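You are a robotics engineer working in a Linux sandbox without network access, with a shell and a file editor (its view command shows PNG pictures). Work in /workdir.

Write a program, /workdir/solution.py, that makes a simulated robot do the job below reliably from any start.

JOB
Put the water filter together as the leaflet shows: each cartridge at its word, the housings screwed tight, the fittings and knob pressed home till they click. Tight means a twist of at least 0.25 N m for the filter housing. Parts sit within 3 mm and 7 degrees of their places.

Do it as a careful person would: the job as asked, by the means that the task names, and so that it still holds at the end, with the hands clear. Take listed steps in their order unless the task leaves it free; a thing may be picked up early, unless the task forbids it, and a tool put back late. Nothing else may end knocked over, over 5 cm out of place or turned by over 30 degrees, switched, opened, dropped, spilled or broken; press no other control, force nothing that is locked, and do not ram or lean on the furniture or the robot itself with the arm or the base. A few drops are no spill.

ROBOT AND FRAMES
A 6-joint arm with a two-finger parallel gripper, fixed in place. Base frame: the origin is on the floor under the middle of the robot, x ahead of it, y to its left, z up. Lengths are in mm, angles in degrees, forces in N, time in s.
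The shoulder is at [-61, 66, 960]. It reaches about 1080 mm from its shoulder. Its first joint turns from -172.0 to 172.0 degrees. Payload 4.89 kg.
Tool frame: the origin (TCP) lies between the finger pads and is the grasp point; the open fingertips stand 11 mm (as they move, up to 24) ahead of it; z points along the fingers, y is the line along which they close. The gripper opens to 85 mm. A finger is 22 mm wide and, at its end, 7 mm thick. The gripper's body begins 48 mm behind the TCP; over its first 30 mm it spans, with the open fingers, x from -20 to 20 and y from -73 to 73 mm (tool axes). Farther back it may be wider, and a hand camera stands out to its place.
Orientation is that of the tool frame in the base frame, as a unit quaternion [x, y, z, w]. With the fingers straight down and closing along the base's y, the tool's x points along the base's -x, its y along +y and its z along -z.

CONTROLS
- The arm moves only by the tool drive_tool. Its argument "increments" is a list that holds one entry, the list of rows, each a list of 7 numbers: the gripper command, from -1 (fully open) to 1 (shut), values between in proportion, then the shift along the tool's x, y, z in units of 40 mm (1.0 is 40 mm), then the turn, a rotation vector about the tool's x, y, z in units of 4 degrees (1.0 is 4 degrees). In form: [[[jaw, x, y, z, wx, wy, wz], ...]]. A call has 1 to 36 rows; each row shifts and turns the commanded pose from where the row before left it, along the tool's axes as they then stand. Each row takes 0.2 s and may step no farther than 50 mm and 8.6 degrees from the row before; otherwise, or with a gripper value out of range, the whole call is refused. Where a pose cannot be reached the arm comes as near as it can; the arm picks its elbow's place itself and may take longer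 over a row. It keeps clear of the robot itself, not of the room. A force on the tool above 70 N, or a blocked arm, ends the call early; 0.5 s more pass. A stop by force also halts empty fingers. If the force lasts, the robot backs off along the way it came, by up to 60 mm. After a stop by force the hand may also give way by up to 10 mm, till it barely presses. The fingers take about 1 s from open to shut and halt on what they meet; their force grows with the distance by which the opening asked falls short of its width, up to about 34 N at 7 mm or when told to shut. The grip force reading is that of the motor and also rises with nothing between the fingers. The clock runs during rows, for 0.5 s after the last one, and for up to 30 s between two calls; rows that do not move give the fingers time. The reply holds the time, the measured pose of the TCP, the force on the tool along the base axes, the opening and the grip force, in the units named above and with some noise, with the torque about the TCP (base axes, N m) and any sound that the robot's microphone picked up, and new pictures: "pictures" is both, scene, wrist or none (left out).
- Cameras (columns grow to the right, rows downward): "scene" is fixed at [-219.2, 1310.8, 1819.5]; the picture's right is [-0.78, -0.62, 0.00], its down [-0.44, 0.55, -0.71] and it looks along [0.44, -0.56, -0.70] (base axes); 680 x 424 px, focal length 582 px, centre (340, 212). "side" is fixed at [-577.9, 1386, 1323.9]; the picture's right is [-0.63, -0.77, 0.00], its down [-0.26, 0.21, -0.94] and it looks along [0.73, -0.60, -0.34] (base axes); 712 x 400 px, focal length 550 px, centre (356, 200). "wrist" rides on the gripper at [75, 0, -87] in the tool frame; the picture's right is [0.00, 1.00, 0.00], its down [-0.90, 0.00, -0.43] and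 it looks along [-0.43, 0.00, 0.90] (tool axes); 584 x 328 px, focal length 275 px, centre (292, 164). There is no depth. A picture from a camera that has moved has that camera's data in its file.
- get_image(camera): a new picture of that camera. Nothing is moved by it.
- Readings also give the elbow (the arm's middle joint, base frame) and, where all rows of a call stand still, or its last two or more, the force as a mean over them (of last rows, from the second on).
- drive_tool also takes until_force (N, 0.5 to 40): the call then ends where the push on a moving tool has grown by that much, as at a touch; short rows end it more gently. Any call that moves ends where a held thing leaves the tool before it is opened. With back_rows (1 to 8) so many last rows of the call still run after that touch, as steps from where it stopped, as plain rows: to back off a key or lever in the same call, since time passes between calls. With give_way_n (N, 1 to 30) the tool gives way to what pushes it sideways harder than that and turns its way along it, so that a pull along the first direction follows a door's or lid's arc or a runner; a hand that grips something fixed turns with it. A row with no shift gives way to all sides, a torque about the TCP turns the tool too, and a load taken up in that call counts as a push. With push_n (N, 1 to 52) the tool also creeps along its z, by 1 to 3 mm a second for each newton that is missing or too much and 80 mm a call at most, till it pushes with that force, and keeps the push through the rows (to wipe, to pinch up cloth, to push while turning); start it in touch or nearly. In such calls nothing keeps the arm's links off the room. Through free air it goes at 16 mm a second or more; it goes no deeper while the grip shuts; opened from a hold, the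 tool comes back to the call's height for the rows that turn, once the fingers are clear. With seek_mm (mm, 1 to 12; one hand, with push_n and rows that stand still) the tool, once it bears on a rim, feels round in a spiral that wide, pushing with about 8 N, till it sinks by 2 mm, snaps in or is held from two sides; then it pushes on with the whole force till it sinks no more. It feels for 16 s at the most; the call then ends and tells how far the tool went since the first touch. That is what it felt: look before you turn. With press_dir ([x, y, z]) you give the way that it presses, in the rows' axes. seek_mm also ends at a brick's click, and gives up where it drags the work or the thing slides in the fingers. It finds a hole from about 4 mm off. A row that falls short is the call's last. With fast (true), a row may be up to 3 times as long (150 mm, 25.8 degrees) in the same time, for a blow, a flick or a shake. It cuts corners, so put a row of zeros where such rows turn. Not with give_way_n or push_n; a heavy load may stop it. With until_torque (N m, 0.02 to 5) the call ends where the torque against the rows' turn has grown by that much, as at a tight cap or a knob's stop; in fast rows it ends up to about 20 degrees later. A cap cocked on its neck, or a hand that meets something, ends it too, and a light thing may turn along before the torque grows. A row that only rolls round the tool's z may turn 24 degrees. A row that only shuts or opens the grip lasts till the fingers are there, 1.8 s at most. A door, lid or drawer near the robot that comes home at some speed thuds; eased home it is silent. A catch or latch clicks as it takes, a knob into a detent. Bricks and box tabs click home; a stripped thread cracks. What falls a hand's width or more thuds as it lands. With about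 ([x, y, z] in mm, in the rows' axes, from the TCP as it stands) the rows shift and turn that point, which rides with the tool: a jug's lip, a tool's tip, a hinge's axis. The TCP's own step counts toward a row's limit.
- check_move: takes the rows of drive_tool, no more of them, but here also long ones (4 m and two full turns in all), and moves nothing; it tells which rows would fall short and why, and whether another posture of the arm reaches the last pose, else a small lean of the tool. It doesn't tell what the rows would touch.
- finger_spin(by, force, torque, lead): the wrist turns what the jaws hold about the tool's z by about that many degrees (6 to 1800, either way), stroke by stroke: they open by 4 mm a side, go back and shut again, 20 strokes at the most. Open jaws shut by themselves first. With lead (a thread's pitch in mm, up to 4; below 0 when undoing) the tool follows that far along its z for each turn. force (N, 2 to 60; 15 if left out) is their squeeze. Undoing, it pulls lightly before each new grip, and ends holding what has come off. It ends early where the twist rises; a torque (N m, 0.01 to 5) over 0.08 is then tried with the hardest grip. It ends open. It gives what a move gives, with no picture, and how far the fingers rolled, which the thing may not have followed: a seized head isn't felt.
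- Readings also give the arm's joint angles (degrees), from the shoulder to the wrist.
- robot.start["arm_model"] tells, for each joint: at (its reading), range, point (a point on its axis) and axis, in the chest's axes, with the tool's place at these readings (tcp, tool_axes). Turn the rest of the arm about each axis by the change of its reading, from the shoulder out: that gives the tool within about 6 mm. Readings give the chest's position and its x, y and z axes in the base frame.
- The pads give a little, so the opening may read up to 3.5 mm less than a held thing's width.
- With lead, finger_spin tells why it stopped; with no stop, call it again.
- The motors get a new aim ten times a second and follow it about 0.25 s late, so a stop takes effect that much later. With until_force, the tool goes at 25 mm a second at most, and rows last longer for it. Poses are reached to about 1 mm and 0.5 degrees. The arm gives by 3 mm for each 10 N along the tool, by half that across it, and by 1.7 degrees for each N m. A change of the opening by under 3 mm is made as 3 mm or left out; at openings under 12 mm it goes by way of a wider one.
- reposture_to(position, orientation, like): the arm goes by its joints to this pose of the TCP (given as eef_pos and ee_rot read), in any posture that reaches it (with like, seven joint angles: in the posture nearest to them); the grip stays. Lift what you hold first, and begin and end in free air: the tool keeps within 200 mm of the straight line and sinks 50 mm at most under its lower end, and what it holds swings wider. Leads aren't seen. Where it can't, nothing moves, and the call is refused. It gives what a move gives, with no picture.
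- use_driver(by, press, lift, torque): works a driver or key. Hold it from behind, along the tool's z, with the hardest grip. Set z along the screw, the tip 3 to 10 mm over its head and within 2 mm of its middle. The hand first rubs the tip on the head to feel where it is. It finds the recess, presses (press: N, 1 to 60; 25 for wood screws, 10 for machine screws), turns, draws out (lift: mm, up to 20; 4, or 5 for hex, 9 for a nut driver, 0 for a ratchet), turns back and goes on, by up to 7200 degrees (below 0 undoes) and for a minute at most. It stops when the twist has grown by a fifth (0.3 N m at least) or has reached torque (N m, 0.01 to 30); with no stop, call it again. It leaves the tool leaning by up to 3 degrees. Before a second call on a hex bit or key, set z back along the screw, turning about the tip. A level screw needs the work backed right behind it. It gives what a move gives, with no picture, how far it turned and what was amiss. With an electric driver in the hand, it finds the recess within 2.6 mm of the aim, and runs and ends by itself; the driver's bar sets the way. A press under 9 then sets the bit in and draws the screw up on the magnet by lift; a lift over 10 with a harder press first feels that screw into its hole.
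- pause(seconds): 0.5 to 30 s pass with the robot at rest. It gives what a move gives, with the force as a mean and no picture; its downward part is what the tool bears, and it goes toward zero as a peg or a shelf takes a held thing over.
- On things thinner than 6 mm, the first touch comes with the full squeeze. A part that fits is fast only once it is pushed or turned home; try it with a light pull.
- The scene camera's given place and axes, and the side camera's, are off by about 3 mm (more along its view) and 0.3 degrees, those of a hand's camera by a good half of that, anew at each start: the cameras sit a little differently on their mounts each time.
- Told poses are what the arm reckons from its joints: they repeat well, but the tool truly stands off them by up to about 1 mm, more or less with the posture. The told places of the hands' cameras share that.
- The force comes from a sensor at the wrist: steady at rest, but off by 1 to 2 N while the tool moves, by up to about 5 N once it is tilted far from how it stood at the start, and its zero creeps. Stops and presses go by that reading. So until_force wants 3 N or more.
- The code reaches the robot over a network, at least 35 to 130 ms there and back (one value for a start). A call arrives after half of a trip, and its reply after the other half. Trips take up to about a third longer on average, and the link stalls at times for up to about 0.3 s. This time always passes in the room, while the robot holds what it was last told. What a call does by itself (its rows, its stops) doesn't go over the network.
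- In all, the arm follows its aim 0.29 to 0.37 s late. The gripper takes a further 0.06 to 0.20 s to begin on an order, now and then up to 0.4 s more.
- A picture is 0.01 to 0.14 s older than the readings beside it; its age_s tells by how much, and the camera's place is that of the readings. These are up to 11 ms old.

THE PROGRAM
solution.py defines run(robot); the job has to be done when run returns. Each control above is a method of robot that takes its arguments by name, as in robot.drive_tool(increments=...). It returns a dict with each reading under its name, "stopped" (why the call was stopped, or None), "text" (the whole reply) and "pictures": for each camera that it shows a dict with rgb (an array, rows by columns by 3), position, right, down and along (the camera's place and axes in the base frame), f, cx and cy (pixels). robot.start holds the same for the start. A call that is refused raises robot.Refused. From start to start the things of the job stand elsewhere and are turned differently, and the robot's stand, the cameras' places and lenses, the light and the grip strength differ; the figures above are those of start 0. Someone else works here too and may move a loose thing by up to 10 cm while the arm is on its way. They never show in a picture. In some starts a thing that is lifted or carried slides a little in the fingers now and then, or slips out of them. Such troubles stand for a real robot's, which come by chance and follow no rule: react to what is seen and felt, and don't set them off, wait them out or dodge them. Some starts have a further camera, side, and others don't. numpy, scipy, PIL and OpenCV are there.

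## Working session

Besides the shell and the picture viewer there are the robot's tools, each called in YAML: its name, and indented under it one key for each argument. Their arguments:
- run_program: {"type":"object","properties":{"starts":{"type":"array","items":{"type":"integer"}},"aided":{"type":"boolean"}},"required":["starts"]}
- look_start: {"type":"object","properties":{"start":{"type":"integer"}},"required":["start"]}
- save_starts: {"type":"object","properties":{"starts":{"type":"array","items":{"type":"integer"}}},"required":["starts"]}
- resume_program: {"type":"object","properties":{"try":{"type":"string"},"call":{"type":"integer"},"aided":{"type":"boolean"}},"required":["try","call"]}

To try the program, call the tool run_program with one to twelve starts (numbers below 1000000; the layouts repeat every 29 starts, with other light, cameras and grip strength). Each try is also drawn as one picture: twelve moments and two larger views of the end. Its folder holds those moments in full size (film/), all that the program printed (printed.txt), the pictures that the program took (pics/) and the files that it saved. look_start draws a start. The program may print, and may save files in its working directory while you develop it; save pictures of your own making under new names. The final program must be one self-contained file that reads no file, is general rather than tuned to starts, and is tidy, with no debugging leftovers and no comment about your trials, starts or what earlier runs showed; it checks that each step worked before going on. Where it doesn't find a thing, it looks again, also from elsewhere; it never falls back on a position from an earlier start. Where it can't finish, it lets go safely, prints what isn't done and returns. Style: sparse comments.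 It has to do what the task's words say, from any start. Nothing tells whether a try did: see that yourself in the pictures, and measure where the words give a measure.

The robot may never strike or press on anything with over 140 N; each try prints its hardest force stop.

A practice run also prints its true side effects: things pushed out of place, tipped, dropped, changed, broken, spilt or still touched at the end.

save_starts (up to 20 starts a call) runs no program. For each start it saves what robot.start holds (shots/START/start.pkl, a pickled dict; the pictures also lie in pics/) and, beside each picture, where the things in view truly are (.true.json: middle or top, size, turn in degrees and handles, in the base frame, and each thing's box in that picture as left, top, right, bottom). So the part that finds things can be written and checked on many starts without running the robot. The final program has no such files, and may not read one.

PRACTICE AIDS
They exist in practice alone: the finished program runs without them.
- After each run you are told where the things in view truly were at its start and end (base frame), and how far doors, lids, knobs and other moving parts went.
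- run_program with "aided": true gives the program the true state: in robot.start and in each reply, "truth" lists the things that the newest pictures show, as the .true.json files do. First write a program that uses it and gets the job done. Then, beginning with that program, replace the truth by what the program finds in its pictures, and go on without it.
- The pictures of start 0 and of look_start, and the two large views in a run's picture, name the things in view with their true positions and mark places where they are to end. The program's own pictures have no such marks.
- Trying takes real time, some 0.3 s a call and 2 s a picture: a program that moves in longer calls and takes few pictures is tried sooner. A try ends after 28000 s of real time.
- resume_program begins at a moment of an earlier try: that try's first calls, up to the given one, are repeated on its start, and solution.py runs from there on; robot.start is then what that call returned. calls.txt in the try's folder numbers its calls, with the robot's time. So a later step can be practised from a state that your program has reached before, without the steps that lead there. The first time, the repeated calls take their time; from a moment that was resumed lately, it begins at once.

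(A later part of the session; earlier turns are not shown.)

```bash
cd /workdir; wc -l src/*.py; ls dev; cat dev/build.sh; cat src/j_job.py
```

```text
   222 src/a_geom.py
   103 src/b_hand.py
   247 src/c_view.py
   142 src/d_arm.py
   140 src/e_parts.py
   305 src/f_find.py
   197 src/g_space.py
   207 src/h_plan.py
   268 src/i_bench.py
   569 src/j_job.py
  2400 total
build.sh
cal0.pkl
core0.py
cv.py
dbg.py
e1.py
e10.py
e11.py
e12.py
e13.py
e2.py
e2h.py
e3.py
e4.py
e5.py
e6.py
e7.py
e8.py
e8h.py
e9.py
grip_overlay.py
hv.py
lg.sh
lib.py
lst.py
m1.png
m2.png
mc.py
mc2.py
mem.py
mock0.py
mont.py
ortho.py
p1.py
p10.py
p11.py
p12.py
p13.py
p14.py
p15.py
p16.py
p17.py
p18.py
p19.py
p2.py
p20.py
p21.py
p22.py
p23.py
p3.py
p4.py
p5.py
p6.py
p7.py
p8.py
p9.py
q1.py
q10.py
q11.py
q2.py
q3.py
q9.py
rp.py
s1.py
s2.py
s3.py
s4.py
s5.py
s6.py
s7.py
sg.sh
shape.py
states
sub.py
sv.py
t1.py
t10.py
t2.py
t3.py
t4.py
t5.py
t6.py
t7.py
t8.py
truth.py
v1.py
v2.py
v3.py
vw.py
#!/bin/bash
cd /workdir; (cat src/*.py dev/dbg.py; for x in "$@"; do echo "$x"; done) > solution.py; python -c "import solution" && wc -l solution.py; rm -rf __pycache__


# ---------------------------------------------------------------- the job

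SEARCH = ((0, 0), (3, 0), (-3, 0), (0, 2.8), (0, -2.8), (0, 0), (6, 0), (-6, 0), (9, 0), (-9, 0))
TIGHT_TWIST = .3


def pinch(kind, held):
    """The point of the tool's frame about which a held part can pivot between the pads."""
    points = apply(held, kind.points)
    between_pads = points[(np.abs(points[:, 0]) < 11.5) & (np.abs(points[:, 2] - 4) < 20.5)]
    if not len(between_pads):
        return 14 * Z
    spread = np.abs(between_pads[:, 1])
    return between_pads[spread > spread.max() - 1].mean(0) * [1, 0, 1]


def sight_load(kind, held, view, others=()):
    """A held part's pose in the tool's frame, as a view shows it; it may have slid between the pads."""
    closing, pivot = view.tool[:3, 1], apply(view.tool, pinch(kind, held))
    ray = unit(pivot - view.eye)
    cross = np.cross(ray, closing)
    firm = weights(np.column_stack([ray, closing, cross]), (60, 20, 4), (4e3, 2e4, 4e3))

    def fitted(T):
        T = fit(kind.solid, T, [view], (2.5, 2, 1.5, 1.5), others, (T, pivot, firm))
        share, length = match(kind.solid, T, view, others)
        return share * min(length, 40) / 40, T

    share, T = fitted(view.tool @ held)
    # A slide along the line of sight doesn't show, so it is taken to be downward.
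    way = unit(Z - closing * closing[2])
    way = way if abs(way @ cross) > .45 else cross
    pads = frame(np.column_stack([way, np.cross(closing, way), closing]), pivot)
    turns, play = (np.arange(-20, 21, 1.), (-3, -1.5, 0, 1.5, 3)) if kind.radius > 27 else ((0,), (0,))
    moves, options = slides(pads, np.arange(-14, 14.1, .8), play, turns), []
    for twist in (0, -8, 8, -14, 14, -20, 20) if kind in (LINK, ELBOW) and share < .45 else (0,):
        start = nudge(view.tool @ held, np.r_[0, 0, 0, np.radians(twist) * (view.tool @ held)[:3, 2]], pivot)
        options.append(fitted(fitted(scan(kind.solid, start, [view], moves, others))[1]))
    slid_share, slid = max(options, key=lambda option: option[0])
    note('load', kind.name, round(share, 2), delta(view.tool @ held, T, view.tool), 'slid', round(slid_share, 2), delta(view.tool @ held, slid, view.tool), 'SLID' * (slid_share > max(1.2 * share + .04, .25)))  #dbg
    if slid_share > max(1.2 * share + .04, .25):
        T = slid
    elif share < .15:
        return held
    return inv(view.tool) @ T


def leanings(T):
    """Moves that turn a part a little about its stem and let it lean as far as a port allows."""
    x, y = (a.ravel() for a in np.mgrid[-7:7.1:.7, -7:7.1:.7])
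    leans = Rotation.from_rotvec(np.column_stack([x, y, 0 * x])[np.hypot(x, y) < 7.3], degrees=True).as_matrix()
    pivot = T @ shift(0, 0, 8)
    return (pivot @ frame(leans)[:, None] @ spin(np.arange(-2, 2.1)) @ inv(pivot)).reshape(-1, 4, 4)


@functools.cache
def presses(kind):
    """Tool poses in a part's frame that bear on it from above."""
    if kind is SPOUT:
        corner = shift(11, 0, -tip_reach(8.8))
        grips = [(spin(way) @ frame(turn(Y, tilt) @ DOWN, (-1.5, 0, 32.1)) @ corner, 8.8, 0)
                 for way in (-30, -15, 0, 15, 30, 45, 60, 120, 150, 180) for tilt in (45, 52, 60)]
        return Grips([grip for grip in grips if takes(kind.solid, moved(grip[0], 2 * Z), grip[1])], kind.turns)
    grips = fan(kind.points[:, 2].max() * Z, Y, -Z, 50.5 if kind is SEAL else 0, (.5,), tilts=(0,))
    return Grips([(S @ G, *rest) for S in spin(np.arange(0, 180, 15)) for G, *rest in grips], kind.turns)


class Job(Bench):
    def __init__(self, robot):
        super().__init__(robot)
        self.steps, self.extent = leaflet_steps(), []

    def misfit(self, part, site):
        """How a part stands off its site: sideways, upward, tilted and turned."""
        T = inv(self.base.T @ site.home) @ part.T
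        repeat = 360 if part.kind.marked else part.kind.repeat
        turned = wrap(heading(T[:3, 0]) * 360 / repeat) * repeat / 360 if repeat else 0
        return np.hypot(*T[:2, 3]), T[2, 3], angle(T[:3, 2], Z), turned

    def sits(self, part, site):
        aside, above, tilt, turned = self.misfit(part, site)
        high = {SEAL: 19, HOUSING: 3.5}.get(part.kind, 4.5 if part.kind in CARTRIDGES else 8)
        return (aside < 4 and above < high and tilt < (20 if part.kind is SEAL else 10)
                and abs(turned) < (20 if part.kind is SPOUT else 4.5))

    def on_base(self, part):
        x, y, z = apply(inv(self.base.T) @ part.T, part.kind.points).T
        return np.any((np.abs(x) < 142) & (np.abs(y) < 64) & (z > DECK - 3))

    def planner(self, part, *without):
        return Planner(self.space(part, *without), part, self.extent)

    def fail(self, pose):
        self.failures.append(pose)
        raise Changed

    def shut_in(self, part):
        """Whether a far part would be out of reach over what is fitted by the time that its turn comes."""
        if np.linalg.norm((part.place - HUB)[:2]) < 900:
            return False
        sites = [site for step in self.steps for site in step]
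        last = max(i for i, site in enumerate(sites) if site.kind is part.kind)
        things = [thing for thing in self.things() if not thing.kind.fans]
        things += [Thing(site.kind, self.base.T @ site.home) for site in sites[:last]]
        space = Space(self.frame, stamped(self.strange, self.frame, things))
        return Holds(space, part.kind.grips, part.T, PICK).costs.min() > 16

    def hinders(self, part, site):
        """Whether a part lies on the base, or may lie on the part that a site needs."""
        wanted = [other for other in self.loose if other.kind is site.kind]
        leans = not part.rests and not part.laid and (not wanted or any(part.meets(other, -6) for other in wanted))
        return part.kind is not site.kind and (leans or self.on_base(part))

    def clear_away(self, part):
        """An action that takes a part to free bench, or rolls it towards a place where it can be taken; or None."""
        planner = self.planner(part)
        move = planner.rescue()
        if not (move and move.firm) and part.rolls < 3 and (stroke := planner.roll()):
            return functools.partial(self.roll, part, *stroke)
        return move and functools.partial(self.carry, part, move)

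    def choose(self, site):
        """The next thing to do for a site, or None."""
        for part in self.loose:
            if part.kind.fans and (self.hinders(part, site) or self.shut_in(part)):
                if action := self.clear_away(part):
                    return action
        if not any(part.kind is site.kind for part in self.loose) and not self.seek(site.kind):
            raise Stuck(f'no {site.kind.name} was found')
        parts = sorted((part for part in self.loose if part.kind is site.kind), key=lambda part: (
            not self.on_base(part), np.linalg.norm(part.place - apply(self.base.T, site.home[:3, 3]))))
        for part in parts:
            if move := self.planner(part).home(site, self.base.T):
                return functools.partial(self.carry, part, move, site)
        for part in parts:
            if not part.laid and (move := self.planner(part).rescue()) and move.firm:
                return functools.partial(self.carry, part, move)
        for part, other in itertools.product(parts, self.loose):
            gap = np.linalg.norm(other.place - part.place) - other.kind.radius - part.kind.radius
            if other is not part and other.kind.fans and gap < 70:
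                freed = self.planner(part, other)
                if freed.home(site, self.base.T) or not part.laid and freed.aside():
                    if action := self.clear_away(other):
                        return action
        return next(filter(None, (self.clear_away(part) for part in parts if not part.laid)), None)

    def sight_loose(self, part, views):
        """Refit a part to views on the way to it, and give up the plan if it isn't where it was."""
        planned = Thing(part.kind, part.T)
        if part.site is None:
            self.confirm(part, views)
        else:
            self.still_seated(part, part.site, views[-1])
        if part.kind.marked and (T := read_dial(part.T, views[-1])) is not None:
            part.T = T
        if np.linalg.norm(part.place - planned.place) > 4 or apart(part.T, planned.T) > 7:
            raise Changed

    def roll(self, part, pose, way):
        """Roll a part over the bench under the shut fingertips."""
        arm, offset = self.arm, pose[:3, 3] - part.place
        view = self.travel(self.space(), backed(pose, 60), 0)
        if view is None:
            self.fail(pose)
        self.sight_loose(part, [view])
        for stroke in range(ROLLS):
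            touch = frame(pose[:3, :3], part.place + offset + stroke * way)
            arm.line(moved(touch, 9 * Z), 8)
            arm.line(moved(touch, -5 * Z), 2, loaded=True, until_force=4)
            note('roll', part.kind.name, way, np.round(arm.pose[:3, 3] - touch[:3, 3], 1), arm.stopped, arm.force)  #dbg
            end = moved(arm.aim, 2 * way)
            arm.follow([*between(arm.aim, end, 2.5), end, end, *between(end, moved(end, 12 * Z), 3)], loaded=True)
        arm.line(backed(arm.aim, 60), 12)
        part.rolls += 1
        self.lose(part, part.place + ROLLS * way)

    def pick(self, part, move):
        """Grip a part; its pose in the tool's frame."""
        arm, kind = self.arm, part.kind
        space, near = self.space(), standoff(kind, move.hold, move.width)
        views = []
        for back in (near + 60, near):
            pose = backed(part.T @ move.hold, back)
            if back > near and not space.free(pose, move.gape, SNUG)[0]:
                continue
            if views:
                arm.line(pose, 20, look=True)
            views.append(self.view() if views else self.travel(space, pose, move.gape))
            if views[-1] is None:
                self.fail(part.T @ move.hold)
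            self.sight_loose(part, views[-1:] if part.rests else views)
        pose = part.T @ move.hold
        arm.line(pose, 5, until_force=6)
        short = np.linalg.norm(arm.pose[:3, 3] - pose[:3, 3])
        if short < 3.5:
            if arm.stopped:
                arm.line(moved(arm.aim, 1.2 * Z))
            arm.grip(0, look=True, loaded=True)
        note('pick', kind.name, 'short', round(short, 1), arm.stopped, 'opening', arm.opening, move.width, 'F', arm.force)  #dbg
        if short >= 3.5 or not -4.5 < arm.opening - move.width < 3.5:
            arm.grip(move.gape)
            arm.line(backed(arm.aim, near), 10)
            self.failures.append(pose)
            self.lose(part, part.place)
        view, held, part.site = self.view(), inv(arm.pose) @ part.T, None
        part.doubts = 0
        held[1, 3] = inv(move.hold)[1, 3]
        T = view.tool @ held
        prior = level(T, apply(view.tool, 14 * Z), max(part.slack, .1))
        prior[2][:] += weights(np.eye(3), (5, 5, 5), (3e3, 3e3, 3e3))
        others = screens(self.things(part), part)
        seen = fit(kind.solid, T, [view], (3, 2.5, 2, 1.5, 1.5), others, prior)
        share = support(Thing(kind, seen), [view], others)
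        note('held', round(share, 2), delta(T, seen, view.tool))  #dbg
        return inv(view.tool) @ seen if share > .25 else held

    def carrying(self, part, width):
        """Make sure that the part is still in the hand."""
        arm = self.arm
        if arm.opening < width - 4.5 or 'left the tool' in (arm.stopped or ''):
            note('dropped', arm.stopped, arm.opening, arm.heard)  #dbg
            near, part.laid, self.disturbed = arm.pose[:3, 3], False, True
            arm.grip(max(width + 10, 30))
            self.lose(part, near)

    def bring(self, part, held, width, target):
        """Carry the part to the pose target; a view from there, or None if there is no way."""
        space, pose = self.space(part), target @ inv(held)
        path = self.path(space, pose, width, apply(held, part.kind.solid.skin(7)))
        if path is None or not space.free(pose, width, TIGHT)[0]:
            return None
        arrived = self.arm.follow(path, look=True)
        self.carrying(part, width)
        note('bring', arrived, len(path), self.arm.stopped, self.arm.opening)  #dbg
        return self.view() if arrived else None

    def lower(self, pose, width, part):
        """Go down to a pose, or till something is touched."""
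        arm = self.arm
        slow = moved(pose, 18 * Z)
        steps = [*between(arm.aim, slow, 5)] if arm.aim[2, 3] > slow[2, 3] else []
        arm.follow(steps + [*between(steps[-1] if steps else arm.aim, pose, 2.2)], loaded=True, until_force=5.5)
        self.carrying(part, width)

    def let_go(self, part, held):
        """Open, draw back, and take a view of the part."""
        arm = self.arm
        width = arm.opening + 6.5
        arm.grip(width, loaded=True)
        near = standoff(part.kind, inv(held), width)
        far = backed(arm.aim, near + 50)
        steps = [arm.aim, *between(arm.aim, backed(arm.aim, near), 9)]
        if self.space(part).free(far, width, SNUG)[0]:
            steps += [*between(steps[-1], far, 25)]
        arm.follow(steps, look=True)
        return self.view()

    def lay(self, part, held, width, target):
        """Put a held part down on the bench."""
        view = self.bring(part, held, width, moved(target, 15 * Z))
        if view:
            held = sight_load(part.kind, held, view)
            self.lower(moved(target, -2 * Z) @ inv(held), width, part)
        else:
            self.lower(moved(self.arm.aim, (TABLE - self.arm.aim[2, 3]) * Z), width, part)
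        part.T = self.arm.pose @ held
        view = self.let_go(part, held)
        resting, part.doubts, part.laid = at_rest(part, self.frame), 0, True
        if not resting:
            self.lose(part, part.place)
        part.T, part.slack = resting.T, resting.slack
        self.confirm(part, [view])

    def enter(self, part, width, home, drop):
        """Lower a held part towards the tool pose home, feeling its way down a chamfer. Whether it went in."""
        arm, free = self.arm, self.arm.force
        for _ in range(5):
            self.lower(moved(home, (drop - 3.5) * Z), width, part)
            height = arm.pose[2, 3] - home[2, 3]
            if height < drop + 3.5:
                note('in', round(height, 1), arm.stopped, arm.force - free, arm.heard)  #dbg
                return True
            arm.follow([moved(arm.aim, -3.2 * Z)] * 3, loaded=True)
            push, sunk = (arm.force - free) * [1, 1, 0], height - (arm.pose[2, 3] - home[2, 3])
            note('feel', round(height, 1), 'sunk', round(sunk, 1), arm.force - free)  #dbg
            if np.linalg.norm(push) < 2 and sunk < 1:
                break
            home = moved(home, unit(push) * min(np.linalg.norm(push) / 3, 1.1))
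            arm.line(moved(home, (height - sunk - 1) * Z), loaded=True)
        return False

    def insert(self, part, held, move, site):
        """Bring a held part down into its site; its pose in the hand then, or None if it won't go."""
        arm, kind, width = self.arm, part.kind, move.width
        local, spot = inv(self.base.T) @ move.target, site.home[:3, 3]
        view = self.bring(part, held, width, moved(move.target, (site.mouth + 14) * Z))
        for along, aside in SEARCH:
            if view is None:
                return None
            held = sight_load(kind, held, view)
            base = self.sight_base(view, spot, [(kind.solid, view.tool @ held)])
            if base is None:
                self.base_lost = True
                return None
            home = base @ local @ inv(held)
            if not self.space(part).free(moved(home, (site.drop + 3) * Z), width + 5, TIGHT, 0)[0]:
                note('no room')  #dbg
                return None
            sideways = unit(home[:3, 1] * [1, 1, 0])
            home = moved(home, aside * sideways + along * np.cross(sideways, Z))
            note('insert', kind.name, along, aside)  #dbg
            arm.line(moved(home, (site.mouth + 6) * Z), 10)
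            if self.enter(part, width, home, site.drop):
                return held
            arm.line(moved(arm.aim, max(home[2, 3] + site.mouth + 9 - arm.aim[2, 3], 7) * Z), 6, look=True, loaded=True)
            view = self.view()
        return None

    def sight_seated(self, part, site, views):
        """Refit a part that should be in its site; whether it shows there."""
        kind, others = part.kind, screens(self.things(part), part)
        base = self.sight_base(views[-1], site.home[:3, 3], [(kind.solid, part.T)])
        base = self.base.T if base is None else base
        T = frame(turn(Z, heading(part.T[:3, 0])), apply(base, site.home[:3, 3]))
        if kind is SPOUT:
            starts = [(S, leanings(S)) for S in moved(T, Z) @ spin(np.arange(-16, 17, 4))]
        else:
            lifts = moved(np.eye(4), np.outer(np.arange(-1, min(site.mouth, 18), .7), Z))
            starts = [(S, lifts) for S in T @ spin(np.arange(-18, 19, 6) if kind is ELBOW else [0])]
        firm = weights(np.eye(3), (40, 40, 40 if kind is SPOUT else 3), (1e4, 1e4, 30))
        fits = []
        for T, moves in starts:
            T = scan(kind.solid, T, views, moves, others)
            T = fit(kind.solid, T, views, (3, 2.5, 2, 1.5, 1.5), others, (T, T[:3, 3], firm))
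            fits.append((support(Thing(kind, T), views, others), T))
        share, T = max(fits, key=lambda option: option[0])
        if kind.marked and (dial := read_dial(T, views[-1])) is not None:
            T = dial
        note('seated', kind.name, round(share, 2), len(views), np.round(self.misfit(Thing(kind, self.base.T @ inv(base) @ T), site), 1))  #dbg
        if share < .23:
            return False
        part.T, part.slack, part.site = self.base.T @ inv(base) @ T, 1, site
        return True

    def check_seated(self, part, site, view):
        """Make sure that a part stands in its site. One view doesn't tell the spout's lean from its turn."""
        if part.kind is not SPOUT and self.sight_seated(part, site, [view]):
            return
        views = [view] * (part.kind is SPOUT) + self.look_round(part.place, 170 + part.kind.radius)
        if not views or not self.sight_seated(part, site, views):
            self.lose(part, part.place)

    def still_seated(self, part, site, view):
        """Refit a part that was seen in its site, and look again if it no longer shows there."""
        if part.kind is SPOUT:
            before = self.base.T
            self.sight_base(view, site.home[:3, 3], [(SPOUT.solid, part.T)])
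            part.T = self.base.T @ inv(before) @ part.T
            shown = support(part, [view], screens(self.things(), part), 3) > .2
        else:
            shown = self.sight_seated(part, site, [view])
        if not shown and not part.doubts:
            part.doubts = 1
            self.check_seated(part, site, view)
            raise Changed

    def push(self, pose, forces):
        """Bear down from about a pose, harder each time, till something clicks. Whether it did."""
        arm = self.arm
        arm.heard.clear()
        for force in forces:
            arm.line(moved(pose, -(force / 2.4 + 6) * Z), 1.5, loaded=True, until_force=force)
            note('press', force, np.round(arm.pose[:3, 3] - pose[:3, 3], 1), arm.stopped, arm.force, arm.heard)  #dbg
            if arm.heard:
                return 'pop' not in arm.heard[-1]
        return False

    def carry(self, part, move, site=None):
        note('CARRY', part.kind.name, self.local(part.T), 'to', self.local(move.target), 'seated' if move.seated else 'aside', 'cost', round(move.cost, 1), 'gape', move.gape, 'tilts', np.round([angle((T @ move.hold)[:3, 2], -Z) for T in (part.T, move.target)]))  #dbg
        held = self.pick(part, move)
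        origin = self.arm.pose @ held
        if not move.seated:
            return self.lay(part, held, move.width, move.target)
        self.base_lost = False
        seated = self.insert(part, held, move, site)
        if seated is None:
            self.failures.append(move.target @ move.hold)
            self.lay(part, held, move.width, origin)
            if self.base_lost:
                self.refind_base(self.look_round(self.base.place, 340))
            return None
        part.T = self.arm.pose @ seated
        part.T = moved(part.T, -self.misfit(part, site)[1] * Z)
        return self.check_seated(part, site, self.let_go(part, seated))

    def press(self, part, site, forces):
        """Bear on a part from above; whether it clicked or, for a seal, was felt to lie on the deck.

        The spout is held by its tube and set straight first.
        """
        arm, kind, grips = self.arm, part.kind, presses(part.kind)
        spare, turned = (12, self.misfit(part, site)[3]) if kind is SPOUT else (0, 0)
        space, home = self.space(part), self.base.T @ site.home
        tiers = [(margins, spare, dislike) for margins, _, dislike in PLACE]
        holds = Holds(space, grips, home @ spin(turned), tiers)
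        costs = holds.costs + .1 * effort(arm.aim, holds.poses)
        if turned:
            costs += Holds(space, grips, home, tiers).costs
        if not np.isfinite(costs.min()):
            raise Stuck(f'there is no room to press the {kind.name}')
        pose, width = holds.poses[costs.argmin()], grips.widths[0]
        view = self.travel(self.space(), backed(pose, 65), width + spare)
        if view is None:
            self.fail(pose)
        self.still_seated(part, site, view)
        if not self.sits(part, site):
            raise Changed
        pose, home = self.base.T @ site.home @ inv(home) @ pose, self.base.T @ site.home
        lift = (max(self.misfit(part, site)[1], 0) + 5) * Z
        if kind is SPOUT:
            along_pads = unit(np.cross(pose[:3, 1], Z))
            lean = along_pads * (along_pads @ (apply(part.T, 38 * Z) - apply(home, 38 * Z)))
            arm.line(moved(pose, lift + lean), 5, until_force=6)
            arm.grip(0, loaded=True)
            pose, part.T = home @ spin(-turned) @ inv(home) @ pose, home
        arm.line(moved(pose, lift), 20, loaded=kind is SPOUT)
        home = self.push(pose, forces) or kind is SEAL and arm.pose[2, 3] - pose[2, 3] < 3.4
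        above = moved(pose, lift)
        arm.follow([width + spare, *between(arm.aim, above, 6), *between(above, backed(above, 60), 12)], look=True)
        self.check_seated(part, site, self.view())
        return home

    def screw(self, part, site):
        """Turn a housing down its neck, stroke by stroke, till it is tight."""
        arm, width = self.arm, HOUSING.grips.widths[0]

        def pose(turned):
            top = apply(self.base.T @ site.home, (97.5 - 21 + tip_reach(width) - min(turned / 180, 6)) * Z)
            return frame(turn(Z, Posture(frame(DOWN, top)).angles[0] + 160) @ DOWN, top)

        def stroke(degrees, step, **options):
            before = Posture(arm.pose).angles[3]
            rows = int(np.ceil(abs(degrees) / step))
            arm.follow([*(arm.aim @ spin(np.arange(1, rows + 1) * degrees / rows))], **options)
            return np.round(arm.reply['joint angles'][-1], 1), before

        view = self.travel(self.space(), backed(pose(0), 40), width + 14)
        if view is None:
            raise Changed
        self.still_seated(part, site, view)
        if not self.sits(part, site):
            raise Changed
        turned, tight = 0, False
        while not tight and turned < 1600:
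            arm.line(pose(turned), 5, until_force=8)
            arm.follow([0, backed(arm.aim, -1.2)], loaded=True)
            zero, start = arm.moment[2], Posture(arm.pose).angles[3]
            if abs(arm.opening - width) > 4:
                break
            quick = np.clip(900 - turned, 0, 320)
            if quick:
                stroke(quick, 23, loaded=True, until_torque=.16)
            if not arm.stopped and quick < 320:
                stroke(320 - quick, 4, loaded=True, until_torque=TIGHT_TWIST)
            tight = bool(arm.stopped)
            if tight:
                note('stopped', arm.stopped, round(start - Posture(arm.pose).angles[3]), round(arm.moment[2] - zero, 2), arm.force, arm.heard)  #dbg
                for _ in range(12):
                    if arm.moment[2] - zero > TIGHT_TWIST + .04 or Posture(arm.aim).angles[3] < -166:
                        break
                    stroke(3, 3, loaded=True)
                tight = arm.moment[2] - zero > TIGHT_TWIST
            done = start - Posture(arm.pose).angles[3]
            turned += done
            note('stroke', round(turned), round(arm.moment[2] - zero, 2), arm.force, arm.opening, arm.heard)  #dbg
            arm.grip(width + 11, loaded=True)
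            if not tight:
                stroke(-done, 23)
        arm.grip(width + 11)
        arm.line(backed(arm.aim, 70), 15, look=True)
        site.home = moved(site.home, -6 * Z)
        self.check_seated(part, site, self.view())
        if not tight:
            site.home = moved(site.home, 6 * Z)
        return tight

    def finish(self, part, site):
        """Whether a part that sits in its site is now home."""
        if part.kind is HOUSING:
            return self.screw(part, site)
        if part.kind is SEAL and (self.misfit(part, site)[1] > 2.5 or self.misfit(part, site)[2] > 5):
            if self.press(part, site, (7,)) and self.sits(part, site):
                return True
        elif part.kind is LINK:
            self.press(part, site, (34,))
        elif part.kind is not SEAL and part.kind not in CARTRIDGES and not site.clicked:
            site.clicked = self.press(part, site, (26, 34, 40))
            site.presses += 1
            if not site.clicked and site.presses < 3:
                return False
        aside, above, tilt, turned = self.misfit(part, site)
        return above < 3 and tilt < 7 and abs(turned) < 6

    def work_on(self, sites):
        """One move or one finishing touch for a step's open sites. False if there is none to make."""
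        if self.disturbed:
            self.review()
        for site in sites:
            for part in self.loose:
                if part.kind is site.kind and self.sits(part, site):
                    if self.finish(part, site):
                        self.loose.remove(part)
                        self.fitted.append(site)
                        note('DONE', site.kind.name, self.arm.reply['t'])  #dbg
                        checkpoint(self)  #dbg
                    return True
        for site in sites:
            if action := self.choose(site):
                action()
                return True
        return False

    def do_step(self, step):
        standstills = 0
        for _ in range(10 * len(step) + 6):
            sites = [site for site in step if site not in self.fitted]
            if not sites:
                return
            if self.arm.reply['t'] > LIMIT: raise Stuck('time')  #dbg
            with contextlib.suppress(Changed):
                if not self.work_on(sites):
                    standstills += 1
                    if standstills > 2:
                        raise Stuck(f'the {sites[0].kind.name} lies where it cannot be gripped')
                    self.failures.clear()
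                    self.disturbed = True
        if any(site not in self.fitted for site in step):
            raise Stuck(f'the {sites[0].kind.name} did not go home')

    def assemble(self):
        if self.base is not None: self.survey = lambda: None  #dbg
        self.survey()
        checkpoint(self)  #dbg
        if STOP_AFTER_SURVEY: return  #dbg
        self.extent = [Thing(thing.kind, thing.T) for thing in self.things()]
        for step in self.steps:
            self.do_step(step)

    def withdraw(self):
        """Set down whatever is still in the hand, and lift the hand clear."""
        arm = self.arm
        if arm.jaws == 0 and arm.opening > 3:
            arm.line(moved(arm.aim, (TABLE - arm.aim[2, 3]) * Z), 4, loaded=True, until_force=5)
            arm.grip(arm.opening + 10)
        arm.line(moved(arm.aim, max(TABLE + 260 - arm.aim[2, 3], 20) * Z), 25)


def run(robot):
    job = Job(robot)
    restore(job)  #dbg
    try:
        job.assemble()
    except (Stuck, robot.Refused) as reason:
        print('Stopped:', reason)
    job.withdraw()
    left = [site.kind.name for step in job.steps for site in step if site not in job.fitted]
    print('Not done: ' + ', '.join(left) if left else 'The water filter is assembled.')
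```

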